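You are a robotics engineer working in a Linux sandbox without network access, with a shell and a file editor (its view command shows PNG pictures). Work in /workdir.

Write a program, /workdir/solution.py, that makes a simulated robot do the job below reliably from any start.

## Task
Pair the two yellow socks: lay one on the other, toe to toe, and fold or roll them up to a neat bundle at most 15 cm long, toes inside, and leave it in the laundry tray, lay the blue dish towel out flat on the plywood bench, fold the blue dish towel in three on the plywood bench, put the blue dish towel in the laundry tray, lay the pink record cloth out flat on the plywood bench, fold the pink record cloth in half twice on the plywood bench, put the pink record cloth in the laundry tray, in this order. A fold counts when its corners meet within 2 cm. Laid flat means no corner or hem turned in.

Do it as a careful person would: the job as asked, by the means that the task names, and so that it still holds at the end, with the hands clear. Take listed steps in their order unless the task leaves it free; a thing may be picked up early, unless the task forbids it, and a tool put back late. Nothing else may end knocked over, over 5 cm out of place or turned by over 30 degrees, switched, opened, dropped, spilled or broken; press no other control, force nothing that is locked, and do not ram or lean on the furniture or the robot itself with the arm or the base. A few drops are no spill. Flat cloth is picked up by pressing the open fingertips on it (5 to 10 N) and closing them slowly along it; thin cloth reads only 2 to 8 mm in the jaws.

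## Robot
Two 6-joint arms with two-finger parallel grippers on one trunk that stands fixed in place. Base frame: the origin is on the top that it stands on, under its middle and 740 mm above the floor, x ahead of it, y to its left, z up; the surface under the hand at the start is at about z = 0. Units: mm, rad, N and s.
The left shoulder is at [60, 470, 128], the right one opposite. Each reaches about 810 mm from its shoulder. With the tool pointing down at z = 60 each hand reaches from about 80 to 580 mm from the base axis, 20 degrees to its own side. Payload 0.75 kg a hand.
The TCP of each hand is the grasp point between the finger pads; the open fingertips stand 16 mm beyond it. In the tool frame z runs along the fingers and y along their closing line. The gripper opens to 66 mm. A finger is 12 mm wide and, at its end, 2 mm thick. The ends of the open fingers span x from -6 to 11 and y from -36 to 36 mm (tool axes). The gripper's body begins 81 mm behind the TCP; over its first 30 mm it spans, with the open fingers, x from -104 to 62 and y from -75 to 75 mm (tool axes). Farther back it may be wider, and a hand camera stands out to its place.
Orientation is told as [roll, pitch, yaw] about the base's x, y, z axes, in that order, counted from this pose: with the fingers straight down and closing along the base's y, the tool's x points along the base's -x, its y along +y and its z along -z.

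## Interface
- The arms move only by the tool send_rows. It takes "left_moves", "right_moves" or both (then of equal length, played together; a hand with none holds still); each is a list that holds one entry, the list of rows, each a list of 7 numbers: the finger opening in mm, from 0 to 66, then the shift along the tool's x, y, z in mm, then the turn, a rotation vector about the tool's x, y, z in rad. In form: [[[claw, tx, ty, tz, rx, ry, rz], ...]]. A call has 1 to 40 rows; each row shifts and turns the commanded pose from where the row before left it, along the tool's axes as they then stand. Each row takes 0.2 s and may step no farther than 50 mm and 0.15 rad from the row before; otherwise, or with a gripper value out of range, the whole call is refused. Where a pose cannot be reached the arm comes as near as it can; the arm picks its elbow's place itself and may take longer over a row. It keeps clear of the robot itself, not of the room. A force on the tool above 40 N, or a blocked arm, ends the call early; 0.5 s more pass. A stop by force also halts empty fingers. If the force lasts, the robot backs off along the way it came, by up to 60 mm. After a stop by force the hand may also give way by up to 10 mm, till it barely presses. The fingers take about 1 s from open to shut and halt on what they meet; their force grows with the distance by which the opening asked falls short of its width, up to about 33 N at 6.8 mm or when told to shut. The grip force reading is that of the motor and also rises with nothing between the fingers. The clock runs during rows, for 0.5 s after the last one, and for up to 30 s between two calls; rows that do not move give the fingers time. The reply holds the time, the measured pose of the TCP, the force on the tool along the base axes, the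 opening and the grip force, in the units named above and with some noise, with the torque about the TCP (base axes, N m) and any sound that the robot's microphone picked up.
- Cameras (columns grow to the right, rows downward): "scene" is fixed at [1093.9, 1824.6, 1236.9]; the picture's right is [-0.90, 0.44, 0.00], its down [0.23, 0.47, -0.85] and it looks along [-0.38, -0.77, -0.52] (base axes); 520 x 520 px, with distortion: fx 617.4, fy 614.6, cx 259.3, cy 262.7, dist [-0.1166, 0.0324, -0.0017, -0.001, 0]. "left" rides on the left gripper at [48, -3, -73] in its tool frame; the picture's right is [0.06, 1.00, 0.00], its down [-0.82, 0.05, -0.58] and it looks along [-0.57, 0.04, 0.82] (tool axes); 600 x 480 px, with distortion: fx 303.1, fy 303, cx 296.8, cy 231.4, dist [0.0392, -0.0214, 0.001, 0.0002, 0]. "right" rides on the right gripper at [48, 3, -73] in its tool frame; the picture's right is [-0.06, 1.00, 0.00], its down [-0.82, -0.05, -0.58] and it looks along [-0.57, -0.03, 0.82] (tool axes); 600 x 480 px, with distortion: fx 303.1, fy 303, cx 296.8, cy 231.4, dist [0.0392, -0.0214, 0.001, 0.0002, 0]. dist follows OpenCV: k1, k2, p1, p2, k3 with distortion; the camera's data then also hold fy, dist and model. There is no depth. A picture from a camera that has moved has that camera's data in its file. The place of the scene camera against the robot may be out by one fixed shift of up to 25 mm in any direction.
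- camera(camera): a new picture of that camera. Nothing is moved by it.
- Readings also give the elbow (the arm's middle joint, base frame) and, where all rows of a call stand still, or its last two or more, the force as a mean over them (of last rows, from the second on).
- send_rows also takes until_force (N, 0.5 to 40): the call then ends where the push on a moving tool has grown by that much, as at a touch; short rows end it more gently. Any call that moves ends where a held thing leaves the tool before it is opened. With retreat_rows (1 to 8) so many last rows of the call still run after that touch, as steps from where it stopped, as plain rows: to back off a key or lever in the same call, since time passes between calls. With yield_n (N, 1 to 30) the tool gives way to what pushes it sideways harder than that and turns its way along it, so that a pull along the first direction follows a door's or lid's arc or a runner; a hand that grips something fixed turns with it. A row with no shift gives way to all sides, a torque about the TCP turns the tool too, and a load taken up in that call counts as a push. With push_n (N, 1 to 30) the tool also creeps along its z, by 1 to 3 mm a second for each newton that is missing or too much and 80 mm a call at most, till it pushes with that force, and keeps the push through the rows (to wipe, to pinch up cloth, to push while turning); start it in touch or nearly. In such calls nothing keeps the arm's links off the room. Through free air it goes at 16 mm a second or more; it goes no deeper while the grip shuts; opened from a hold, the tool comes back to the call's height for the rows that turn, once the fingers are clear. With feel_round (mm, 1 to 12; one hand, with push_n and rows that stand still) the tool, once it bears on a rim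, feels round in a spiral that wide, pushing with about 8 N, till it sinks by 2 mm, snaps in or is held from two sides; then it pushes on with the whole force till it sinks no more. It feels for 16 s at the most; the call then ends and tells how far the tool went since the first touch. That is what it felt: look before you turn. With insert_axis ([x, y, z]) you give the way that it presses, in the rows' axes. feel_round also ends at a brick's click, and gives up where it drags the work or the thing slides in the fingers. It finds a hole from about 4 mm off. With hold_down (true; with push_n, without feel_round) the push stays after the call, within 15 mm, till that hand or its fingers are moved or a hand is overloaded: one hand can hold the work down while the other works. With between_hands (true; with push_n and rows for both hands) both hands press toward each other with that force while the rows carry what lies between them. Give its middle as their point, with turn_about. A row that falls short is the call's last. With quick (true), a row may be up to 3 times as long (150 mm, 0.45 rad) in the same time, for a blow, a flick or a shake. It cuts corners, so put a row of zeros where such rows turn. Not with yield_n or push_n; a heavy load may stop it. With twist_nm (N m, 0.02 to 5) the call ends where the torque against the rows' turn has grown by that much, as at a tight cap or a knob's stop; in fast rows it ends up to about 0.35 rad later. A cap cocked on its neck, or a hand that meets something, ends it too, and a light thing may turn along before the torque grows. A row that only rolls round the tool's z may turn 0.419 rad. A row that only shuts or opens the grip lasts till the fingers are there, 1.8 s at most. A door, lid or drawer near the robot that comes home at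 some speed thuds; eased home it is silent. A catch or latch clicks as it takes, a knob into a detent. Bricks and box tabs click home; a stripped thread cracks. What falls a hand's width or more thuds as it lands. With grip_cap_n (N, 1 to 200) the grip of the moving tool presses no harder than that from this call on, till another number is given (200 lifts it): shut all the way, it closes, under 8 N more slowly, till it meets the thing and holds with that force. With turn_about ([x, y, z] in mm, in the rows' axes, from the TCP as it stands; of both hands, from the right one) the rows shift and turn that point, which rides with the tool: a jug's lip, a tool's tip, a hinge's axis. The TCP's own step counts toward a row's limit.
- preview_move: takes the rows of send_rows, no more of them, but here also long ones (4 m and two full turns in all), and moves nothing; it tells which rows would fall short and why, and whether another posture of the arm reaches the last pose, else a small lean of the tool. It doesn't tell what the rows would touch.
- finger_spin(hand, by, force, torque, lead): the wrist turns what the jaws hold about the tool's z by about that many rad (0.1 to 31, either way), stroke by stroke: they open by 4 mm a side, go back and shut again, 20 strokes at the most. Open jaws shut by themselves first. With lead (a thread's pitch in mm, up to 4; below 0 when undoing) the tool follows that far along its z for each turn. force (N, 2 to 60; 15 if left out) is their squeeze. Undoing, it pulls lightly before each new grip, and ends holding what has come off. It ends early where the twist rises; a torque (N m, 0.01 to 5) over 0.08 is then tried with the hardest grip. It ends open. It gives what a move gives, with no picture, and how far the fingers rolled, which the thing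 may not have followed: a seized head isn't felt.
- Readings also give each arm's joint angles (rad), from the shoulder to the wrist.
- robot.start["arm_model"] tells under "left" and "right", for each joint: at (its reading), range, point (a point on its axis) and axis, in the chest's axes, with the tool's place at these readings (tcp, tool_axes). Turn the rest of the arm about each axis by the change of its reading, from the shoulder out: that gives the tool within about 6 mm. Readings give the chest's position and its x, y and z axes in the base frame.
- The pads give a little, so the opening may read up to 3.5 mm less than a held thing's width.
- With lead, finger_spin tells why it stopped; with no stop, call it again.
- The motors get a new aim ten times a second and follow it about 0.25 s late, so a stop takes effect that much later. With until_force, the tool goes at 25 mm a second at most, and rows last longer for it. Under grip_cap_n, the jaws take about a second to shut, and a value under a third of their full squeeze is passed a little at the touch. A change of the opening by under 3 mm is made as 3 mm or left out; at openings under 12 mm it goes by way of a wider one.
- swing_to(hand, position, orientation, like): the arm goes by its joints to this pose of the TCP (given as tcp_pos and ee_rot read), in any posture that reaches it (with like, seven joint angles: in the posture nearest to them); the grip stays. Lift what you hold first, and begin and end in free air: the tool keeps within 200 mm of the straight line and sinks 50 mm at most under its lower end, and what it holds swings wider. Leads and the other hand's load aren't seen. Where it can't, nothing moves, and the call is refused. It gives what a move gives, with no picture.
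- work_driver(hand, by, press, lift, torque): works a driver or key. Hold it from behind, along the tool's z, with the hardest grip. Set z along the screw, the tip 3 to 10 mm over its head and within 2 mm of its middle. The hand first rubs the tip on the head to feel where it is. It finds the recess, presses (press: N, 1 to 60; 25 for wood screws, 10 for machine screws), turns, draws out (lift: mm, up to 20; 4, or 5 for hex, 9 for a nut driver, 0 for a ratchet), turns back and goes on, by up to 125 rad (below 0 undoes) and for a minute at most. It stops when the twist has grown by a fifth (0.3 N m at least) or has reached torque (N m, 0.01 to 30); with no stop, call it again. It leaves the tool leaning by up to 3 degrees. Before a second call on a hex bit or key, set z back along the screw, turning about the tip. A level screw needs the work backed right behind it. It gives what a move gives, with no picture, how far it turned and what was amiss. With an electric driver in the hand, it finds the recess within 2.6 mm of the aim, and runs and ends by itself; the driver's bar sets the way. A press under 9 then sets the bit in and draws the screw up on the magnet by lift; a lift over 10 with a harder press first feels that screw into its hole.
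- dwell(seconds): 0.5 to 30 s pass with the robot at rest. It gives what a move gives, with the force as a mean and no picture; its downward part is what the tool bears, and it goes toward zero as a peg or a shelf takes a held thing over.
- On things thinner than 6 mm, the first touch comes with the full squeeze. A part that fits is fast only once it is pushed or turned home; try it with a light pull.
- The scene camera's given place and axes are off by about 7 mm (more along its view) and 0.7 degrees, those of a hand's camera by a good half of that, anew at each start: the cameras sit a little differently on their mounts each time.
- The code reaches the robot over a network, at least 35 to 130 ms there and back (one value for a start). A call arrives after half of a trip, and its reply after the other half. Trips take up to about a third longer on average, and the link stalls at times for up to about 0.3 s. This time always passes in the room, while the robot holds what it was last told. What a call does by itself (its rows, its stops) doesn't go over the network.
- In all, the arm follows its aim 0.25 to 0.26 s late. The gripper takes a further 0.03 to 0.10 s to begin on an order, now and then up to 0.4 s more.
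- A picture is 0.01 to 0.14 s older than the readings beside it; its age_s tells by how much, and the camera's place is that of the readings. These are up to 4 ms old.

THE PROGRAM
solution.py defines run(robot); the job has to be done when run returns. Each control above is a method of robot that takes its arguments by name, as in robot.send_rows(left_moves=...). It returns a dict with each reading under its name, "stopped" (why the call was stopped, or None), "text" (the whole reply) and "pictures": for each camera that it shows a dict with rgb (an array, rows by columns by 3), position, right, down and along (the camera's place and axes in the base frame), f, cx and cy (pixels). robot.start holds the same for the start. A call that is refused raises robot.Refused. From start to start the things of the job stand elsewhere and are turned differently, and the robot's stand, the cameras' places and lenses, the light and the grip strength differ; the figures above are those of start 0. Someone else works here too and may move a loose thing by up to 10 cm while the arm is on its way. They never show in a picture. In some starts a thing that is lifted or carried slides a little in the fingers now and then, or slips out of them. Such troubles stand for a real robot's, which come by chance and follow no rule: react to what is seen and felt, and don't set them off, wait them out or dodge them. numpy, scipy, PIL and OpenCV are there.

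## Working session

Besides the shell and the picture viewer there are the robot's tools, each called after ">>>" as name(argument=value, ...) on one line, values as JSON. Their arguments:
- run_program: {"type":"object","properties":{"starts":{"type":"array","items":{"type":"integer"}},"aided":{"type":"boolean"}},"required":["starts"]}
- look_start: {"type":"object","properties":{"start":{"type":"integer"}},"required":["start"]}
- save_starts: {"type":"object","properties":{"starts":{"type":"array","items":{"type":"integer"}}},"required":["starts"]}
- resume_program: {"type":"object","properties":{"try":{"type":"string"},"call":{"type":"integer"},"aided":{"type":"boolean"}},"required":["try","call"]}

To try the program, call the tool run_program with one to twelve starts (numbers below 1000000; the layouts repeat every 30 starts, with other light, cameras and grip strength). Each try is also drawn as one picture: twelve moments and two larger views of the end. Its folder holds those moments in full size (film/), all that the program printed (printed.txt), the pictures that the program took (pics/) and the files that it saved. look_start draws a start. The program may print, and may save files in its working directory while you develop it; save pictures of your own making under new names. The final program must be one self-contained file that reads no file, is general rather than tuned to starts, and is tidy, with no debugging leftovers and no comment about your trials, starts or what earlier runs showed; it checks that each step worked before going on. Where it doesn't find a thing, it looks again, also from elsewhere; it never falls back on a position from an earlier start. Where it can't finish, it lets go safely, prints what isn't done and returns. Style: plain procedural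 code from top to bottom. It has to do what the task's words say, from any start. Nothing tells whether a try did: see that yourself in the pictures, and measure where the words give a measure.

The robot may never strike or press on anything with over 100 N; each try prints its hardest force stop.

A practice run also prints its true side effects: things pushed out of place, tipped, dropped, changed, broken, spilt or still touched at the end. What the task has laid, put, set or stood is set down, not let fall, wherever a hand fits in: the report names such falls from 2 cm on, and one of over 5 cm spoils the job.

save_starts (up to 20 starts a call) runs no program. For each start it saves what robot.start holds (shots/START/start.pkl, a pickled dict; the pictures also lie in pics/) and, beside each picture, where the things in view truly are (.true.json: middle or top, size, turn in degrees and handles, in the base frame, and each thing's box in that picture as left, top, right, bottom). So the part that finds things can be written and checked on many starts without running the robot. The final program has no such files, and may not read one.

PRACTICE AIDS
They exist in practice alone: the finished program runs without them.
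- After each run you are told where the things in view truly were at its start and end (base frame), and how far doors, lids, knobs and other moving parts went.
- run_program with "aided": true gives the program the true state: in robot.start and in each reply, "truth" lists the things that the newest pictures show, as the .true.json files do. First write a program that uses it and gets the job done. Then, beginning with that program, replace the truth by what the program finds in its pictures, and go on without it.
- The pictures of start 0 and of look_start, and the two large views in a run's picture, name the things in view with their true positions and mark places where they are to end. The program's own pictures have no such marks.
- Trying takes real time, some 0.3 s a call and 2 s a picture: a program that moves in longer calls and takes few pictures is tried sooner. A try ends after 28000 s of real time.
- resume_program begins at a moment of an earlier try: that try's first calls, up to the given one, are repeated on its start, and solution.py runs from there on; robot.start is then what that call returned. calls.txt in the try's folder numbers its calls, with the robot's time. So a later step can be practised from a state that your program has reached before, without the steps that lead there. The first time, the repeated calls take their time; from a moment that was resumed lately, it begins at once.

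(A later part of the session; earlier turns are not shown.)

```bash
cd /workdir/dev; cat d_see.py c_hand.py
```

```text
# ---------------------------------------------------------------- seeing things on the bench

CELL = 2.0
ORIGIN = vec(-40, -600)
GRID = np.stack(np.meshgrid(np.arange(410) * CELL + ORIGIN[0], np.arange(650) * CELL + ORIGIN[1], indexing='ij'), -1)


def cell_of(xy):
    index = np.round((np.asarray(xy)[..., :2] - ORIGIN) / CELL).astype(int)
    return np.clip(index[..., 0], 0, GRID.shape[0] - 1), np.clip(index[..., 1], 0, GRID.shape[1] - 1)


def warped(pic, height):
    """A picture as seen from above on a level plane, and how well each cell is seen."""
    u, v = project(pic, np.dstack([GRID, np.full(GRID.shape[:2], height)]))
    rgb = cv2.remap(cv2.GaussianBlur(pic['rgb'].astype(np.float32), (0, 0), 0.7), u, v, cv2.INTER_LINEAR) + 2
    room = cv2.distanceTransform(np.pad(S['free'][pic['hand']][1:-1, 1:-1], 1), cv2.DIST_L2, 3)
    place = camera_pose(pic)[0]
    far = ((GRID - place[:2]) ** 2).sum(-1) + (place[2] - height) ** 2
    return rgb, np.minimum(cv2.remap(room, u, v, cv2.INTER_LINEAR) / 25, 1) ** 2 * (300 * place[2] / far) ** 4


def learn_bench(pics):
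    """Notes the tint of the bench in each camera, against which all colours are judged, and how far it reaches."""
    S['wood'] = {}
    middle = (np.abs(GRID - [350, -50]) < [200, 280]).all(-1)
    for hand in HANDS:
        views = [warped(p, 0) for p in pics if p['hand'] == hand]
        rgb = np.concatenate([view[middle & (weight > 0)] for view, weight in views])
        S['wood'][hand] = np.median(np.log(rgb[:, ::2] / rgb[:, 1:2]), 0)
    wood = ndimage.binary_opening(top_view(pics, 'wood', 0.0)[0], iterations=5)
    hull = cv2.convexHull(np.argwhere(wood)[:, ::-1].astype(np.int32))
    S['bench'] = cv2.fillConvexPoly(np.zeros(wood.shape, np.uint8), hull, 1) > 0
    for hand in HANDS:
        S['bench'] &= np.linalg.norm(GRID - S['shoulder'][hand][:2], axis=-1) > 130


def likeness(rgb, hand, colour):
    """Above zero where the colour is seen."""
    red, blue = np.moveaxis(np.log(rgb[..., ::2] / rgb[..., 1:2]) - S['wood'][hand], -1, 0)
    if colour == 'yellow':
        score = np.minimum(-blue - 0.23, 0.45 - np.abs(red - 0.1))
    elif colour == 'blue':
        score = np.minimum(-red - 0.15, blue - 0.39)
    elif colour == 'pink':
        score = np.minimum(red + 0.6 * blue - 0.28, np.minimum(red, blue - 0.05))
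    elif colour == 'wood':
        score = np.minimum(0.12 - np.abs(red), 0.14 - np.abs(blue))
    else:
        score = np.minimum(np.minimum(0.17 - np.abs(blue - 0.31), 0.16 - np.abs(red + 0.16)), rgb[..., 1] / 80 - 1)
    return np.clip(score, -0.15, 0.15)


def top_view(pics, colour, height):
    """Where on the bench the pictures show a colour, and where they show anything."""
    total, sure = np.zeros((2, *GRID.shape[:2]))
    for pic in pics:
        rgb, weight = warped(pic, height)
        seen = weight > 0
        score, bright = likeness(rgb[seen], pic['hand'], colour), rgb[seen].max(-1)
        weight = weight[seen] * ((bright > 62) | ((bright > 28) & (score > 0.1)))
        total[seen] += weight * score
        sure[seen] += weight
    known = sure > 1e-5
    score = cv2.GaussianBlur(np.where(known, total / (sure + 1e-12), -0.05), (0, 0), 0.8)
    return ndimage.binary_opening(score > 0), known


def shape_of(mask, known):
    """The outline of a patch, counterclockwise with a point every 2 mm, and which of it is truly seen."""
    line = max(cv2.findContours(mask.astype(np.uint8), cv2.RETR_EXTERNAL, cv2.CHAIN_APPROX_NONE)[0], key=len)[:, 0, ::-1]
    line = ndimage.gaussian_filter1d(line * CELL + ORIGIN, 1.0, axis=0, mode='wrap')
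    if cross(line, np.roll(line, -1, 0)).sum() < 0:
        line = line[::-1]
    closed = np.vstack([line, line[:1]])
    run = np.r_[0, np.cumsum(np.linalg.norm(np.diff(closed, axis=0), axis=1))]
    line = np.stack([np.interp(np.arange(0, run[-1], 2.0), run, closed[:, k]) for k in (0, 1)], 1)
    hidden = ndimage.binary_dilation(ndimage.binary_opening(~known & ~mask, iterations=2), iterations=4)
    return dict(mask=mask, known=known, line=line, seen=~hidden[cell_of(line)],
                area=mask.sum() * CELL ** 2, centre=GRID[mask].mean(0))


def patches(pics, colour, height):
    """The patches of a colour on the bench, the largest first."""
    mask, known = top_view(pics, colour, height)
    mask = ndimage.binary_fill_holes(mask)
    labels, count = ndimage.label(mask)
    sizes = np.bincount(labels.ravel(), minlength=count + 1)[1:] * CELL ** 2
    shapes = [shape_of(labels == k + 1, known) for k in np.argsort(-sizes) if sizes[k] > 3000]
    return [dict(s, colour=colour, height=height, all=mask, window=40) for s in shapes if S['bench'][cell_of(s['centre'])]]


def line_through(points):
    """The middle and direction (first point toward last) of a line fit, and the largest miss."""
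    middle = points.mean(0)
    way = np.linalg.svd(points - middle, full_matrices=False)[2][0]
    way = way * np.sign(way @ (points[-1] - points[0]))
    return middle, way, float(np.abs(cross(points - middle, way)).max())


def corners_of(shape):
    """The points where an outline turns sharply; the lower its flaw, the more one is like a cloth's corner."""
    line, count = shape['line'], len(shape['line'])
    before, after = line - np.roll(line, 12, 0), np.roll(line, -12, 0) - line
    turn = np.arctan2(cross(before, after), (before * after).sum(1))
    found = []
    for i in np.nonzero((turn > 0.7) & (turn == ndimage.maximum_filter1d(turn, 25, mode='wrap')))[0]:
        (a, back, rough_a), (b, ahead, rough_b) = (line_through(line[(i + s * np.arange(4, 21)) % count]) for s in (-1, 1))
        angle = np.arctan2(cross(ahead, back), ahead @ back) % (2 * np.pi)
        meet = a + back * cross(b - a, ahead) / cross(back, ahead) if 0.3 < angle < 2.8 else line[i]
        blunt = np.linalg.norm(line - meet, axis=1).min()
        found.append(dict(at=meet if blunt < 7 else line[i], index=i, hems=(ahead, back), inward=unit(ahead + back), angle=angle,
                          flaw=abs(angle - np.pi / 2) / 0.25 + max(blunt - 3, 0) / 3 + (rough_a + rough_b) / 4))
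    return found


def axis_of(shape, way):
    """Of the four directions along the smallest rectangle round an outline, the nearest to `way`."""
    slant = np.radians(cv2.minAreaRect(shape['line'].astype(np.float32))[2])
    return heading(angle_of(way) + wrap(4 * (slant - angle_of(way))) / 4)


def box_of(shape, way):
    """A four-sided fit to an outline: box[i, j] is the corner at end i along `way` and on side j across it."""
    line, ahead = shape['line'], axis_of(shape, way)
    local = line @ np.c_[ahead, across(ahead)]
    low, high = local.min(0), local.max(0)
    local = (2 * local - low - high) / (high - low)
    sides = {}
    for axis in (0, 1):
        for end in (0, 1):
            on_side = (np.abs(local[:, 1 - axis]) < 0.72) & (local[:, axis] * (2 * end - 1) > 0)
            fit = cv2.fitLine(line[on_side].astype(np.float32), cv2.DIST_L1, 0, 0.01, 0.01).ravel().astype(float)
            sides[axis, end] = fit[2:], fit[:2]
    box = np.zeros((2, 2, 2))
    for i, j in np.ndindex(2, 2):
        (a, u), (b, v) = sides[0, i], sides[1, j]
        box[i, j] = a + u * cross(b - a, v) / cross(u, v)
    return box


def boxed(shape, box):
    """A patch whose outline is taken to be just its box."""
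    corners = box.reshape(4, 2)[[0, 2, 3, 1]]
    inside = np.all([cross(b - a, GRID - a) > 0 for a, b in zip(corners, np.roll(corners, -1, 0))], 0)
    return dict(shape, all=inside, window=85)


def dent(shape, at):
    """How far a patch falls short of a place."""
    return 0.0 if shape['mask'][cell_of(at)] else np.linalg.norm(shape['line'] - at, axis=1).min()


def sides_of(box):
    """The two lengths and the two widths of a box."""
    return np.linalg.norm(box[1] - box[0], axis=1), np.linalg.norm(box[:, 1] - box[:, 0], axis=1)


def size_of(shape):
    """The width and the length of the smallest rectangle round an outline."""
    return np.sort(cv2.minAreaRect(shape['line'].astype(np.float32))[1])


def drift(shape, pic, at):
    """How far a picture shows the outline near a place from where it was; None if it is not there any more."""
    mask, known = top_view([pic], shape['colour'], shape['height'])
    mask = ndimage.binary_fill_holes(mask)
    i, j = cell_of(at)
    new, old = (np.pad((2.0 * m - 1) * k, size)[i:i + 2 * size + 1, j:j + 2 * size + 1].astype(np.float32)
                for m, k, size in ((mask, known, shape['window']), (shape['all'], 1, shape['window'] + 13)))
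    shifts = np.stack(np.mgrid[13:-14:-1, 13:-14:-1], -1) * CELL
    fit = cv2.matchTemplate(old, new, cv2.TM_CCORR) / max(np.abs(new).sum(), 1) - 1e-4 * (shifts ** 2).sum(-1)
    best = shifts[np.unravel_index(fit.argmax(), fit.shape)]
    log('    drift', pic['hand'], best, round(float(fit.max()), 2))  #DEV
    return best if fit.max() > 0.75 and norm(best) < 22 else None


# ---------------------------------------------------------------- the tray

TRAY_SIZE, TRAY_FLOOR, TRAY_RIM = vec(350, 320), 4.0, 35.0


def beyond_rim(points, tray):
    """How far places lie outside a tray's rim; below zero inside it."""
    return (np.abs((points - tray['centre']) @ np.c_[tray['out'], tray['side']]) - TRAY_SIZE / 2).max(-1)


def fit_tray(pics):
    """Where an outline of the tray's size best parts white from wood; None if it fits nowhere.

    Of the tray's axes, `out` runs away from the robot and `side` to its left.
    """
    white = top_view(pics, 'white', TRAY_RIM)[0].astype(np.float32) - top_view(pics, 'wood', TRAY_RIM)[0]
    around = np.stack(np.mgrid[-125:126, -125:126], -1) * CELL
    best, most = None, 0.45
    for yaw in np.radians(np.arange(-30, 31)):
        tray = dict(centre=vec(0, 0), out=heading(yaw), side=across(heading(yaw)))
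        gap = beyond_rim(around, tray)
        ring = -np.sign(gap) * np.maximum(22 - np.abs(gap), 0)
        fit = cv2.filter2D(white, -1, (ring / np.abs(ring).sum()).astype(np.float32), borderType=cv2.BORDER_CONSTANT)
        if fit.max() > most:
            best, most = dict(tray, centre=GRID[np.unravel_index(fit.argmax(), fit.shape)]), fit.max()
    log('RES tray', best and (best['centre'], np.degrees(angle_of(best['out'])).round()), round(float(most), 2), truth('laundry')['centre'], truth('laundry')['yaw'])  #DEV
    return best


def in_tray(out, side):
    return S['tray']['centre'] + out * S['tray']['out'] + side * S['tray']['side']


def tray_edge():
    """How far to the left the bench is free of the tray."""
    return min(in_tray(end * TRAY_SIZE[0] / 2, -TRAY_SIZE[1] / 2)[1] for end in (-1, 1))


# ---------------------------------------------------------------- going places and looking

SURVEY = [(0.15, -0.15, 1.45, 0, 1.85, 0.15), (0.2, -0.5, 2.0, 0, 1.2, -0.3), (0.7, 0.1, 1.5, 0, 1.55, 0.6),
          (0.5, 0.1, 0.9, 0, 2.1, -0.8), (0.85, 0.15, 0.65, 0, 2.05, 0), (0.6, 0.35, 0.9, 0, 1.9, 0.9),
          (0.6, 0.12, 0.92, 0.7, 1.87, 0.98)]
FAST, REACH = 480, 715


def other(hand):
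    return HANDS[1 - HANDS.index(hand)]


def posture(hand, q):
    """The pose for joint angles of the right arm, mirrored for the left."""
    return pose_of(hand, *forward(hand, np.array(q) * ([-1, 1, 1, -1, 1, -1] if hand == 'left' else 1)))


def rest(hand):
    return pose((270, SIDE[hand] * 440), 260, -SIDE[hand] * 0.3)


def travel(goals, opening=OPEN):
    """Takes empty hands up and over to their poses, another hand out of the way; returns whether they got there."""
    goals = dict(goals)
    for hand in HANDS:
        if hand not in goals and norm(S['aim'][hand][:2] - goals[other(hand)][:2]) < 420:
            goals[hand] = rest(hand)
    for attempt in range(4):
        up = {h: raised(S['aim'][h], 110) for h in goals if S['aim'][h][2] < 100 and norm((S['aim'][h] - goals[h])[:2]) > 60}
        legs = [{**up, 'speed': 350}] if up else []
        if attempt > 1:
            legs.append({h: rest(h) for h in HANDS})
        if move(*legs, {**goals, 'grip': dict.fromkeys(goals, opening), 'speed': FAST}, {'rows': 1}):
            return True
    log('RES travel failed', goals)  #DEV
    return False


def look(goals):
    travel(goals)
    pics = [snap(h) for h in goals]
    keep('look', pics)  #DEV
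    return pics


def survey():
    """Pictures of the whole bench, from poses that differ enough to calibrate on."""
    pics = []
    for q in SURVEY:
        travel({h: posture(h, q) for h in HANDS})
        pics += [snap(h) for h in HANDS]
    return pics


def overview(y=0.0):
    """Pictures of a strip of the bench, 40 cm wide and from front to back."""
    return look({h: pose((370, y + SIDE[h] * 215), 340, -SIDE[h] * np.pi / 2, (0.08, -SIDE[h] * 0.17)) for h in HANDS})


def look_at(xy):
    """A picture of a place from above, by the nearer hand."""
    hand = min(HANDS, key=lambda h: distance(h, xy))
    out = bearing(hand, xy)
    xy = S['shoulder'][hand][:2] + np.clip(distance(hand, xy), 260, 800) * heading(out)
    for lean in np.arange(0, 1.3, 0.05):
        goal = pose(xy - (35 + 320 * np.sin(lean)) * heading(out), 320 * np.cos(lean), out, lean * heading(out))
        goal[0] = max(goal[0], 170)
        if motor_angles(hand, goal) is not None:
            break
    return look({hand: goal})


def find(colour, pics, height=2.0, most=1):
    """The largest patches of a colour; takes more pictures till they are found and seen all round."""
    for attempt in range(6):
        found = patches(pics, colour, height)[:most]
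        if not found or found[0]['area'] < 6000:
            pics = survey()
            continue
        hidden = [(s['line'][~s['seen']], s['centre']) for s in found if (~s['seen']).sum() > 8]
        if not hidden or attempt > 3:
            keep('find', pics)  #DEV
            return found
        points, centre = hidden[0]
        first = points[np.random.default_rng(attempt).integers(len(points))]
        place = points[np.linalg.norm(points - first, axis=1) < 120].mean(0)
        pics = pics + look_at(place + 40 * unit(place - centre))
    raise GiveUp('nothing %s is to be seen' % colour)


def tray_pictures():
    """Pictures of both halves of the tray."""
    centre = in_tray(-50, 0)
    return [look({'left': pose(centre + vec(0, 55 * way), 360, way * np.pi / 2, (0.12, 0))})[0] for way in (1, -1)]


def find_tray(pics):
    for attempt in range(3):
        tray = fit_tray(pics)
        if tray:
            S['tray'] = tray
            return
        pics = survey()
    raise GiveUp('the laundry tray is not to be seen')


# ---------------------------------------------------------------- where and how to stand on a cloth

# A grip is the place where one fingertip stands on the cloth, and the way from the cloth's edge to that place.
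DEPTH, INSET, PIN, RIM_GAP = 35.0, 16.0, 26.0, 24.0


def stance(hand, xy, yaw, lean=(0, 0), facing=0.0):
    """A pose on the bench, in reach, with the closing line level and as nearly square to `yaw` as can be.

    Of the two ways round it takes the one nearer to `facing`, and of `lean` the part that keeps the line level.
< truncated lines 333-409 >
...       if not light:
            break
        for h in light:
            depth[h] -= 4
    heights = {h: where(h)[2] - p[2] for h, p in targets.items()}
    if max(heights.values()) > 27:
        log('RES high', heights)  #DEV
        return False
    S['floor'].update({h: float(np.clip(z, -10, 8)) for h, z in heights.items()})
    return True


def levelled(hand, p):
    """A pose, tilted along its closing line by what the hand has been found to need for both fingertips to touch."""
    return tilted(p, S['roll'][hand] * across(heading(p[3])))


def jaw(pin, way, opening, pile):
    """The pose with one fingertip on a pile of this height at `pin`, and the other on the bench behind it."""
    opening = max(opening, 1.7 * pile)
    tilt = np.arcsin(pile / (opening + 1e-9))
    return raised(tilted(shifted(pin, -opening / 2 * np.cos(tilt) * way), tilt * way), pin[2] + pile / 2)


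def sweep_up(pins, ways, opening, top, pile, force, least=0.0):
    """Sets one finger of each hand on its pin and sweeps the cloth up against it with the other, along `ways`.

    If a hand then holds less than `least` mm, all sweep back, which smooths the cloth out again.
    """
    starts = {h: jaw(p, ways[h], opening, pile) for h, p in pins.items()}
    above = {h: raised(p, top + 60) for h, p in starts.items()}
    if not (move({**above, 'grip': dict.fromkeys(pins, opening), 'speed': FAST}) and press(starts, top + 16, force)):
        return False
    info = {h: f"err={(where(h) - starts[h])[:2].round(0)} z={where(h)[2]:.0f} F={S['last'][h + '_contact_force'][2]}" for h in pins}  #DEV
    legs = [{**{h: S['aim'][h] - starts[h] + jaw(p, ways[h], width, pile) for h, p in pins.items()}, 'grip': dict.fromkeys(pins, width)}
            for width in np.linspace(opening, 0, 7 + int(pile / 3))]
    lifted = {h: raised(jaw(shifted(p, 15 * ways[h]), ways[h], 0, pile), p[2] + S['floor'][h] + pile + 30) for h, p in pins.items()}
    shut, lift = legs[1:] + [{'rows': 2}], [{**lifted, 'speed': 70}, {'rows': 1}]
    if least:
        move(*shut)
        snap('left'); note(f"shut {opening} {force} {pile} { {h: info[h] + ' ' + state(h) + ' F2=' + str(S['last'][h + '_contact_force'][2]) for h in pins} }", D.get('c', 'pink'))  #DEV
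        if min(S['last'][h + '_opening'] for h in pins) < least:
            move(*legs[-2::-1], {'rows': 1}, {**above, 'speed': 150})
            snap('left'); note('undone', D.get('c', 'pink'))  #DEV
            return True
        shut = []
    if not move(*shut, *lift):
        move({'grip': dict.fromkeys(pins, 0)}, *lift)
    log('RES pinch', opening, force, pile, {h: info[h] + f" -> {state(h)} lean={pins[h][4:]} roll={S['roll'][h]:.3f}" for h in pins})  #DEV
    return True


def pinch(shape, targets, inward, opening, top, pile, force):
    """Pinches a thing at the targets. A hand that comes up empty tries again: tilted, harder and a little farther in."""
    closing = {h: across(heading(p[3])) for h, p in targets.items()}
    sense = {h: np.sign(closing[h] @ inward[h]) for h in targets}
    empty = list(targets)
    for tilt, inset, harder in ((0.0, 0, 0), (0.04, 6, 3), (-0.035, 10, 3)):
        trials = {}
        for hand in empty:
            p, along = levelled(hand, targets[hand]), heading(targets[hand][3])
            p = shifted(p, inset * along * np.sign(along @ (shape['centre'] - p[:2])))
            trials[hand] = tilted(p, tilt * sense[hand] * closing[hand])
        if not sweep_up(trials, {h: sense[h] * closing[h] for h in empty}, opening, top, pile, force + harder):
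            break
        for hand in filter(holds, empty):
            S['roll'][hand] = float(np.clip(S['roll'][hand] + 0.5 * tilt * sense[hand] * (top == 0), -0.05, 0.05))
        empty = [h for h in targets if not holds(h)]
        if not empty:
            return True
    return False


def sight(shape, poses, grips):
    """By hand, how far a close look along the fingers shows a thing's outline from where it was; None if it has moved."""
    pics = look({h: backed(p, 150) for h, p in poses.items()})
    drifts = {pic['hand']: drift(shape, pic, grips[pic['hand']][0]) for pic in pics}
    S['doubted'] = not S['doubted'] and any(d is None for d in drifts.values())
    if S['doubted']: log('RES doubted')  #DEV
    return None if S['doubted'] else {h: vec(0, 0) if d is None else d for h, d in drifts.items()}


def take(shape, grips, turns, opening=52, top=0, pile=0.0, force=7):
    """Looks closely once more and pinches a thing; returns what the look showed if every hand has it, else None.

    `top` is how high it may stand, `pile` how thick its layers are when pressed.
    """
    targets = stances(grips, turns)
    drifts = sight(shape, {h: raised(p, top) for h, p in targets.items()}, grips)
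    if drifts:
        targets = {h: shifted(p, drifts[h]) for h, p in targets.items()}
        if pinch(shape, targets, {h: grips[h][1] for h in grips}, opening, top, pile, force):
            return drifts
        put_down(grips)
    return None


def tilted(p, by):
    return p + np.r_[0, 0, 0, 0, by]


def stroke(grips, top=0):
    """Pins cloth with one finger and opens the other outward over it, which lays a curled hem or corner down."""
    grips = {h: off_rim(grip) for h, grip in grips.items() if off_rim(grip) and distance(h, grip[0]) < REACH}
    starts = {h: tilted(levelled(h, p), -0.03 * grips[h][1]) for h, p in stances(grips).items()}
    if grips and travel({h: raised(p, top + 60) for h, p in starts.items()}, 4) and press(starts, top + 22):
        ends = {h: raised(shifted(S['aim'][h], -31 * grips[h][1]), S['aim'][h][2] + 1) for h in grips}
        move({**ends, 'grip': dict.fromkeys(grips, OPEN), 'rows': 7}, {'rows': 1},
             {**{h: raised(p, top + 60) for h, p in ends.items()}, 'speed': 150})


# ---------------------------------------------------------------- carrying and letting go

def carry(*legs):
    """Moves with cloth in the hands; returns False as soon as a hand has lost it or cannot go on."""
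    hands = [h for h in HANDS if any(h in leg for leg in legs)]
    for attempt in range(4):
        if not all(holds(h) for h in hands):
            break
        if move(*legs):
            return all(holds(h) for h in hands)
        gaps = [sum(norm(leg[h][:3] - S['aim'][h][:3]) for h in hands if h in leg) or np.inf for leg in legs]
        legs = legs[int(np.argmin(gaps)):]
    log('RES lost', {h: state(h) for h in hands})  #DEV
    return False


def let_go(hands, opening):
    """Opens the fingers and draws them off upward, aslant as far as they are tilted along their closing line."""
    above = {}
    for hand in hands:
        p, closing = S['aim'][hand], across(heading(S['aim'][hand][3]))
        above[hand] = raised(shifted(p, -55 * closing * (closing @ p[4:])), p[2] + 60)
    for attempt in range(3):
        if move({'grip': dict.fromkeys(hands, opening)}, {**above, 'speed': 200}):
            break


def put_down(hands):
    """Lowers whatever the hands still hold where they are, and lets go."""
    low = {h: raised(S['aim'][h], min(S['aim'][h][2], 45)) for h in hands if holds(h)}
    if low:
        move({**low, 'speed': 150})
    let_go(hands, 50)


def set_down(legs, places, opening):
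    """Carries cloth along the legs and the last bit down to its places, making up for the sag of the arms, and lets go."""
    if carry(*legs):
        sag = {h: np.r_[(where(h) - S['aim'][h])[:3], 0, 0, 0] for h in places}
        if carry({**{h: raised(p, p[2] + S['floor'][h]) - sag[h] for h, p in places.items()}, 'speed': 100}):
            log('RES down', {h: (where(h) - p)[:3].round(0) for h, p in places.items()})  #DEV
            if D.get('peek'): peek('down', places)  #DEV
            let_go(places, opening)
            return True
    put_down(places)
    return False


def hoist(goals):
    """The legs that take held cloth to the poses, rising first; two hands keep their distance while they turn."""
    legs = []
    for share, rise in ((0.1, 0.45), (0.35, 0.85), (0.68, 1), (1, 1)):
        leg = {h: S['aim'][h] + vec(share, share, rise, share, share, share) * (p - S['aim'][h]) for h, p in goals.items()}
        if len(leg) == 2:
            before, span, after = ((poses['left'] - poses['right'])[:2] for poses in (S['aim'], leg, goals))
            short = (1 - share) * norm(before) + share * norm(after) - norm(span)
            leg = {h: shifted(p, SIDE[h] * short / 2 * unit(span)) for h, p in leg.items()}
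        legs.append({**leg, 'speed': 330})
    return legs


def hand_gap():
    return norm((S['aim']['left'] - S['aim']['right'])[:2])


def stretch(most):
    """Draws the hands apart till the cloth between them is taut; returns the distance at which it just is."""
    def apart(by):
        return {h: shifted(S['aim'][h], vec(0, SIDE[h] * by / 2)) for h in HANDS}
    gap = hand_gap()
    # The first bit takes up the friction of the joints, which would pass for the pull of the cloth.
    move({**apart(14), 'speed': 40})
    f0 = [S['last'][h + '_contact_force'][1] for h in HANDS]  #DEV
    move(apart(max(most - gap, 20)), until_force=5)
    log('RES stretch', round(gap), round(hand_gap()), f0, [S['last'][h + '_contact_force'][1] for h in HANDS], [state(h) for h in HANDS], str(S['last']['stopped'])[:30])  #DEV
    return max(gap, hand_gap() - 20)


def spread(places, run, hang, opening=26):
    """Lets held cloth hang, then lays it out by sinking along `run` to the places, and lets go."""
    def stage(share, z):
        return {h: raised(shifted(p, (share - 1) * run), p[2] + z) for h, p in places.items()}
    legs = [{'rows': 2}, stage(0.24, 0.93 * hang), stage(0.57, 0.6 * hang),
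            stage(1 - 35 / norm(run), min(48, 0.4 * hang)), stage(1 - 10 / norm(run), 18)]
    return set_down(hoist(stage(0, hang + 35)) + legs, places, opening)


def leaning_back(hand, p, way):
    """A pose with the fingers pointing back against `way` as far as can be, so that a hem let go falls forward."""
    trials = (tilted(p, -lean * way) for lean in np.arange(0.6, 0, -0.05))
    return next((t for t in trials if motor_angles(hand, raised(t, 40)) is not None and motor_angles(hand, t) is not None), p)


def flip(places, opening=26):
    """Folds the held edge over to the places, along a path on which the cloth hangs without pulling."""
    starts = S['aim']
    half = np.mean([norm((places[h] - starts[h])[:2]) for h in places]) / 2
    legs = [{**{h: raised(starts[h] + share * (p - starts[h]), p[2] + 18 + rise * half) for h, p in places.items()}, 'speed': 170}
            for share, rise in ((0.12, 0.25), (0.36, 0.64), (0.5, 0.7), (0.66, 0.58), (0.95, 0.05))]
    return set_down(legs, places, opening)


# ---------------------------------------------------------------- taking hold of a heap or a pile

def tip_grip(shape, tip):
    body = GRID[shape['mask']]
    inward = unit(body[np.linalg.norm(body - tip, axis=1) < 55].mean(0) - tip)
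    return tip + (DEPTH + 3) * inward, inward


def middle_grips(shape):
    """Grips round about the middle of a patch."""
    room = ndimage.distance_transform_edt(shape['mask'])
    middle = GRID[np.unravel_index((room - np.linalg.norm(GRID - shape['centre'], axis=-1) / 20).argmax(), room.shape)]
    return [(middle + 25 * heading(a), heading(a)) for a in np.arange(8) * np.pi / 4]


def best_tip(shape, hands, shun=()):
    """The hand and the grip for the tip that juts out most, and lies far from the places to shun."""
    far = np.linalg.norm(shape['line'] - shape['centre'], axis=1)
    corners, options = corners_of(shape), [(-8, grip) for grip in middle_grips(shape)]
    for i in np.nonzero(far == ndimage.maximum_filter1d(far, 31, mode='wrap'))[0]:
        grip = tip_grip(shape, shape['line'][i])
        flaw = min([c['flaw'] for c in corners if norm(c['at'] - shape['line'][i]) < 15] + [8])
        options.append((far[i] / 30 - flaw / 4 + min([norm(grip[0] - p) for p in shun], default=0) / 60, off_rim(grip) or grip))
    others = ndimage.binary_dilation(shape['all'] & ~shape['mask'], iterations=7)
    options = [(effort(hand, grip) + 4 * rank - gain + 5 * others[cell_of(grip[0] - 58 * grip[1])], hand, grip)
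               for gain, grip in options for rank, hand in enumerate(hands)]
    cost, hand, grip = min(options, key=lambda option: option[0])
    if cost == np.inf:
        raise GiveUp('the %s thing lies out of reach' % shape['colour'])
    return hand, grip


def trail(shape, hand, grip, goal, run, hang):
    """Lifts a thing by one grip and draws it out over the bench, the held tip first."""
    way = unit(run)
    turn = wrap(angle_of(-way) - angle_of(grip[1]))
    log('RES trail', hand, grip, goal)  #DEV
    if not (take(shape, {hand: grip}, {hand: turn}, 58, top=30) and spread({hand: moved_to(hand, goal, 8, turn)}, run, hang, 30)):
        return False
    behind = goal - 15 * way, -way
    stroke({hand if effort(hand, behind) < 1 else handier(behind): behind}, 10)
    return True


def end_grip(shape, way, depth):
    """A grip in the middle of the end from which `way` leads into a folded thing, and the length behind it."""
    inward, body = axis_of(shape, way), GRID[shape['mask']]
    along = body @ inward
    middle = body[along < along.min() + 2 * depth].mean(0)
    along = along[np.abs(cross(body - middle, inward)) < 12]
    return (middle + (along.min() + depth - middle @ inward) * inward, inward), np.ptp(along) - depth


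def put_in_tray(shape, out, side, pile, depth):
    """Takes a folded thing by its left end and lays it in the tray; returns it anew."""
    find_tray(tray_pictures())
    way, thick = S['tray']['side'], pile > 10
    for attempt in range(4):
        grip, behind = end_grip(shape, vec(0, -1), depth)
        turn = wrap(angle_of(-way) - angle_of(grip[1]))
        if take(shape, {'left': grip}, {'left': turn}, min(depth + 20, OPEN), 45 if thick else 15, pile, 7 if thick else TUNE['force']):
            break
        shape = find(shape['colour'], look_at(shape['centre']), shape['height'])[0]
    else:
        return shape
    peek('scooped', ['left']); note('scooped', shape['colour'].replace('yellow', 'sock'))  #DEV
    goal = in_tray(out, side) + (behind - depth) / 2 * way
    place = leaning_back('left', moved_to('left', goal, TRAY_FLOOR + 12 + pile / 2, turn), way)
    if thick:
        spread({'left': place}, 110 * way, behind + 20, 60)
    else:
        # A folded cloth is drawn over the rim, since its layers would part if it hung.
        rim = in_tray(out, -TRAY_SIZE[1] / 2)
        path = (rim - 60 * way, 85), (rim + 35 * way, 85), (goal - 15 * way, 36)
        set_down([{'left': pose(xy, z, place[3], place[4:]), 'speed': 150} for xy, z in path], {'left': place}, 56)
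    peek('released', ['left'])  #DEV
    pics = tray_pictures()
    find_tray(pics)
    return find(shape['colour'], pics, shape['height'] + TRAY_FLOOR)[0]


def lies_in_tray(shape):
    return beyond_rim(shape['line'], S['tray']).max() < 6
```

```bash
cd /workdir/dev; cat e_cloth.py
```

```text
# ---------------------------------------------------------------- laying a cloth out flat

TOWEL = dict(name='blue dish towel', colour='blue', width=277.0, length=402.0, lane=10.0, place=(-80, -4), layers=3)
RECORD_CLOTH = dict(name='pink record cloth', colour='pink', width=259.0, length=259.0, lane=20.0, place=(85, -62), layers=4)
TRAILS = {'right': (vec(190, 140), vec(0.6, -0.8)), 'left': (vec(450, 200), vec(-0.55, -0.83))}
PARKING = vec(295, -435)
NEARLY_FLAT = 0.85


def share_of(cloth, shape):
    return shape['area'] / (cloth['width'] * cloth['length'])


def hem_grips(shape, box):
    """Grips on the hem at which a box begins, as near to its two corners as the cloth lies under the finger."""
    grips = []
    for j in (0, 1):
        along, inward = unit(box[0, 1 - j] - box[0, j]), unit(box[1, j] - box[0, j])
        places = [box[0, j] + inset * along + DEPTH * inward for inset in INSET + np.arange(0, 61, 5)]
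        grips.append((next((at for at in places if shape['mask'][cell_of(at - 10 * along)]), places[-1]), inward))
    return grips


def corner_grips(shape, corner, inward):
    """Three ways to pinch a corner, each with its cost: square to the hem that is to be held, along its own axis, or along the hem."""
    def square_to(way):
        return corner['at'] + 23 * corner['inward'] + (26 - 10 * corner['inward'] @ way) * way, way
    along = across(inward) * np.sign(across(inward) @ corner['inward'])
    return (0.0, square_to(inward)), (0.6 * abs(corner['inward'] @ inward) + 0.1, tip_grip(shape, corner['at'])), (1.2, square_to(along))


def holds_on(cloth, shape):
    """The ways to hold a cloth in two places, each with its cost: best are two sound corners of a short hem."""
    width, length, line = cloth['width'], cloth['length'], shape['line']
    options = []
    if share_of(cloth, shape) > NEARLY_FLAT:
        for way in (vec(1, 0), vec(0, 1), vec(0, -1), vec(-1, 0)):
            box = box_of(shape, way)
            dents, hem, long = sum(min(dent(shape, at), 30) for at in box[0]), *sides_of(box)[1][[0]], sides_of(box)[1].mean() > width + 50
            options.append((dents / 6 - 6 + 7 * long + min(max((length if long else width) - hem - 8, 0) / 8, 5), hem_grips(shape, box)))
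        return options
    for a, b in permutations([c for c in corners_of(shape) if c['angle'] < 2.15], 2):
        arc = np.roll(line, -a['index'], 0)[:(b['index'] - a['index']) % len(line)]
        span, along = norm(b['at'] - a['at']), unit(b['at'] - a['at'])
        if len(arc) > len(line) / 2 or span < 175:
            continue
        bulge = cross(arc - a['at'], along)
        lines = (0, width), (1, length), (2.5, np.hypot(width, length))
        cost = min([cost + abs(full - span) / 60 for cost, full in lines if span < full + 14], default=9)
        cost += min(bulge.max(), 120) / 40 + max(-bulge.min() - 20, 0) / 10 + sum(max(c['angle'] - 1.75, 0) / 0.2 for c in (a, b))
        for (more_a, grip_a), (more_b, grip_b) in product(*(corner_grips(shape, c, across(along)) for c in (a, b))):
            options.append((cost + more_a + more_b, [grip_a, grip_b]))
    return options


def best_hold(cloth, shape, anew, shun):
    """The most promising two-handed hold, with the turn that brings the hands abreast; None if none is any good.

    If it is to be done `anew`, a hold that turns the cloth is preferred, since the last one did no good.
    """
    best, least = None, 7.0
    for cost, pair in sorted(holds_on(cloth, shape), key=lambda option: option[0]):
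        for left, right in (pair, pair[::-1]):
            span = left[0] - right[0]
            turn = wrap(np.pi / 2 - angle_of(span))
            room = norm(span) - 45 * sum(abs(inward @ unit(span)) for at, inward in pair)
            if cost < least and abs(turn) < 1.85 and room > 140 + 70 * np.clip(abs(turn) - 0.5, 0, 1):
                again = all(any(norm(at - p) < 60 for p in shun) for at, inward in pair)
                total = cost + 0.4 * abs(turn) + anew * (abs(turn) < 0.6) + 2.5 * again + effort('left', left) + effort('right', right)
                if total < least:
                    best, least = ({'left': left, 'right': right}, turn), total
    log('RES hold', round(least, 1), best)  #DEV
    return best


def lay(cloth, shape, grips, turn):
    """Lifts a cloth with both hands, pulls it taut and lays it out, held hem first; returns where it was let go.

    A hem is laid down on its other face: so the crease of the pinch curls it up and does not tuck it under.
    """
    def abreast(x, z):
        # A cloth that is held by its long side goes to the right, where both hands will reach its short hem.
        y = min(cloth['lane'] if gap < width + 10 else -100, tray_edge() - 60 - gap / 2)
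        return {h: pose((x, y + SIDE[h] * gap / 2), z, yaws[h], (0, -SIDE[h] * lean_for(gap))) for h in HANDS}

    if not take(shape, grips, dict.fromkeys(grips, turn)):
        return [at for at, inward in grips.values()]
    width, length, gap = cloth['width'], cloth['length'], hand_gap()
    yaws = {h: np.clip(S['aim'][h][3] + turn + SIDE[h], -2.1, 2.1) - SIDE[h] for h in HANDS}
    inward = {h: turned(grips[h][1], turn) for h in HANDS}
    slack = min((full - 2 * INSET - gap for full in (width, length)), key=abs)
    if abs(slack) < 25:
        gap += max(slack, 0) / 2
    elif carry(*hoist(abreast(270, 300))):
        gap = stretch(np.hypot(width, length) - 60)
    hang = (length if gap < width + 10 else width) - DEPTH
    way = vec(-1 if (inward['left'] + inward['right'])[0] < -0.5 and gap < length else 1, 0)
    run = min(hang + (35 if abs(gap + 2 * INSET - width) < 20 else 110), 390 if way[0] > 0 else 370)
    places = {h: leaning_back(h, p, way) for h, p in abreast(155 + run if way[0] > 0 else 220, 7).items()}
    log('RES lay', 'away' if way[0] > 0 else 'toward', round(gap), run, [p[4:] for p in places.values()])  #DEV
    if not spread(places, run * way, hang):
        return []
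    inward = {h: vec(-way[0] * abs(v[0]), v[1]) for h, v in inward.items()}
    stroke({h: (p[:2] + PIN * inward[h], inward[h]) for h, p in places.items()})
    return [p[:2] for p in places.values()]


def flaws_of(cloth, shape, slack):
    """Where a cloth that lies nearly flat falls short of its full outline: by how much, and a grip to stroke from."""
    box = box_of(shape, vec(1, 0))
    sizes = np.array(sides_of(box))
    full = vec(cloth['length'], cloth['width'])[::1 if sizes[0].mean() > sizes[1].mean() else -1]
    axes = unit((box[1] - box[0]).sum(0)), unit((box[:, 1] - box[:, 0]).sum(0))
    flaws = []
    for u, v in np.ndindex(5, 5):
        inward = vec((u == 0) - (u == 4), (v == 0) - (v == 4))
        if inward.any():
            along, beside = vec(4 - u, u) / 4, vec(4 - v, v) / 4
            at, way = beside @ (along @ box.swapaxes(0, 1)), unit(inward @ axes)
            short = (np.abs(inward) * (np.maximum(full - 8, sizes.max(1) - 4) - [beside @ sizes[0], along @ sizes[1]])).max()
            flaws.append((max(dent(shape, at) + 1, short), at + max(52, 2 * dent(shape, at) + 18) * way, way))
    worst = []
    for size, at, way in sorted(flaws, key=lambda flaw: -flaw[0]):
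        if size > 11 + slack and all(norm(at - grip[0]) > 100 for _, grip in worst):
            worst.append((size, (at, way)))
    log('RES flat?', sizes.round(0).tolist(), round(max(f[0] for f in flaws), 1), [g[1][0].round(0).tolist() for g in worst])  #DEV
    return worst


def flatten(cloth, shape):
    """Lifts, lays and strokes a cloth again and again, till it lies flat with its length away from the robot.

    Returns it, and whether the hem that was held last is the near one (1) or the far one (-1).
    """
    shun, widest, in_vain, slack, stroked = [], 0.0, 0, 0.0, False
    for attempt in range(32):
        share = share_of(cloth, shape)
        note(f"flatten {attempt} share {share:.2f}", cloth['colour'])  #DEV
        if share > NEARLY_FLAT:
            box, flaws = box_of(shape, vec(1, 0)), flaws_of(cloth, shape, slack)
            handy = (sides_of(box)[0].mean() > cloth['length'] - 50 and unit(box[1, 0] - box[0, 0])[0] > 0.92
                     and abs(shape['centre'][1] - cloth['lane']) < 70 and 125 < box[..., 0].min() and box[..., 0].max() < 630)
            if handy and not flaws:
                return shape, -1 if shun and shun[0][0] > shape['centre'][0] else 1
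            if handy and flaws[0][0] < 45 and not stroked:
                for size, grip in flaws[:4]:
                    stroke({handier(grip): grip})
                shape, stroked = find(cloth['colour'], overview(shape['centre'][1]))[0], True
                slack += 3
                continue
        in_vain, widest = (0 if share > min(widest + 0.04, NEARLY_FLAT) else in_vain + 1), max(widest, share)
        hold = best_hold(cloth, shape, 3 * in_vain * (share < NEARLY_FLAT), shun) if in_vain < 3 and share > 0.38 else None
        if hold:
            shun = lay(cloth, shape, *hold)
        else:
            hand, grip = best_tip(shape, ('right', 'left'), shun)
            start, way = TRAILS[hand]
            hang = np.hypot(cloth['width'], cloth['length']) - DEPTH - 20
            run = way * min(hang + 110, 540 if hand == 'right' else 420)
            shun, widest = [start + run if trail(shape, hand, grip, start + run, run, hang) else grip[0]], 0.0
        shape, stroked = find(cloth['colour'], overview(cloth['lane'] - 30 if hold else -110))[0], False
    raise GiveUp('the %s does not lie flat' % cloth['name'])


# ---------------------------------------------------------------- folding a cloth and putting it away

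def grips_across(box, share, beyond, inset=20):
    """By hand, grips so far beyond the line that cuts a box at a share of its length: two on a long line, else one."""
    line, inward = (1 - share) * box[0] + share * box[1], unit((box[1] - box[0]).sum(0))
    hands = HANDS if norm(line[0] - line[1]) > 200 else HANDS[:1]
    line = line[np.argsort(-line[:, len(hands) - 1])] + beyond * inward
    return {h: (at + inset * unit(line.mean(0) - at), inward) for h, at in zip(hands, line)}


def take_crease(shape, way, share, least, tries):
    """Pinches a ridge up along the line at this share of a cloth's length; returns the grips, or None."""
    box = box_of(shape, way)
    grips = grips_across(box, share, 0, tries[0][0])
    turns = dict.fromkeys(grips, 0.0)
    drifts = sight(boxed(shape, box), stances(grips, turns), grips)
    D['c'] = shape['colour']; note(f"fold {way} {box.reshape(4, 2).round(0).tolist()} here {drifts}", shape['colour'])  #DEV
    for inset, opening, force, drag, tilt in tries if drifts else ():
        grips = grips_across(box, share, drag * opening / 2, inset)
        pins = {h: tilted(levelled(h, shifted(p, drifts[h])), tilt * grips[h][1]) for h, p in stances(grips, turns).items()}
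        log('RES try', inset, opening, force, drag, tilt)  #DEV
        sweep_up(pins, {h: max(drag, 0.05) * grips[h][1] for h in grips}, opening, 0, 0.0, force, least)
        if all(map(holds, grips)):
            peek('ridge', grips); note('ridge', shape['colour'])  #DEV
            D['drag'] = drag, opening  #DEV
            return grips
    put_down(grips)
    return None


def fold_in_three(shape, way):
    """Takes a cloth a third along `way` and lays that crease on the far hem, the first third trailing on top."""
    box = box_of(shape, way)
    ends = grips_across(box, 1.0, 4 - TUNE['one'][0][1] * (1 - TUNE['one'][0][3] / 2))
    there = sight(boxed(shape, box), stances(ends, dict.fromkeys(ends, 0.0)), ends)
    if there and take_crease(shape, way, 1 / 3, 0.9, TUNE['one']):
        places = {h: pose(at + there[h], 10, S['aim'][h][3], S['aim'][h][4:]) for h, (at, inward) in ends.items()}
        if flip({h: leaning_back(h, p, ends[h][1]) for h, p in places.items()}):
            snap('left'); note('laid', shape['colour'])  #DEV
            stroke({h: (p[:2] - PIN * ends[h][1], -ends[h][1]) for h, p in places.items()})
    return find(shape['colour'], overview(shape['centre'][1]), 6.0)[0]


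def fold_in_half(shape, way, goal, least, tries):
    """Lifts a cloth by its middle line till both halves hang, and lays them down along `way`, the crease at the goal."""
    grips = take_crease(shape, way, 0.5, least, tries)
    if grips:
        gap, turn = hand_gap() * (len(grips) == 2), wrap(angle_of(way) - angle_of(grips['left'][1]))
        if not gap: goal = vec(S['aim']['left'][0], goal[1])
        places = {h: leaning_back(h, pose(goal + vec(0, SIDE[h] * gap / 2), 8, S['aim'][h][3] + turn, S['aim'][h][4:]), way) for h in grips}
        carry(*hoist({h: raised(shifted(p, -200 * way), 160) for h, p in places.items()})); peek('hang', grips); note('hang', shape['colour'])  #DEV
        if spread(places, 200 * way, 115, 30) and gap:
            snap('left'); note('laid', shape['colour'])  #DEV
            stroke({h: (p[:2] - PIN * way, -way) for h, p in places.items()})
    return find(shape['colour'], overview(shape['centre'][1]), 6.0)[0]


def has_size(shape, size):
    """Whether a folded cloth has the size and the square outline that it has when its corners meet."""
    miss = size_of(shape) - np.sort(size)
    judge(f"size {size_of(shape)} fill {shape['area'] / size_of(shape).prod():.2f}", shape)  #DEV
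    return -24 < miss.min() and miss.max() < 36 and shape['area'] > 0.8 * size_of(shape).prod()


def fold_away(cloth, pics):
    """Lays a cloth out flat, folds it and puts it in the tray; begins anew where a step comes out badly."""
    shape = find(cloth['colour'], pics, 8.0)[0]
    for attempt in range(TUNE['tries']):
        shape, held = flatten(cloth, shape)
        if cloth is TOWEL:
            shape, size = fold_in_three(shape, vec(-held, 0)), (137, 280)
        else:
            shape, size = fold_in_half(shape, vec(1, 0), vec(420, 0), 0.9, TUNE['one']), (130, 262)
            if has_size(shape, size):
                shape, size = fold_in_half(shape, vec(0, 1), vec(shape['centre'][0], min(110, tray_edge() - 130)), 2.55, TUNE['two']), (132, 132)
        if has_size(shape, size):
            shape = put_in_tray(shape, *cloth['place'], TUNE['pile'], TUNE['depth'] if cloth is TOWEL else 36)
            if has_size(shape, size) and lies_in_tray(shape):
                return
    raise GiveUp('the %s does not stay folded' % cloth['name'])


def park(cloth, pics):
    """Moves a heap to the far right, out of the way of the other things."""
    for attempt in range(4):
        shape = find(cloth['colour'], pics, 12.0)[0]
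        if shape['line'][:, 1].max() < -285:
            break
        grip = min(middle_grips(shape), key=lambda g: effort('right', g) + abs(g[1][0]))
        if take(shape, {'right': grip}, {'right': 0.0}, 60, top=50):
            place = moved_to('right', PARKING, 30)
            set_down(hoist({'right': raised(place, 230)}) + [{'right': raised(place, 50)}], {'right': place}, 60)
        pics = look_at(PARKING) + look_at(shape['centre'])
```

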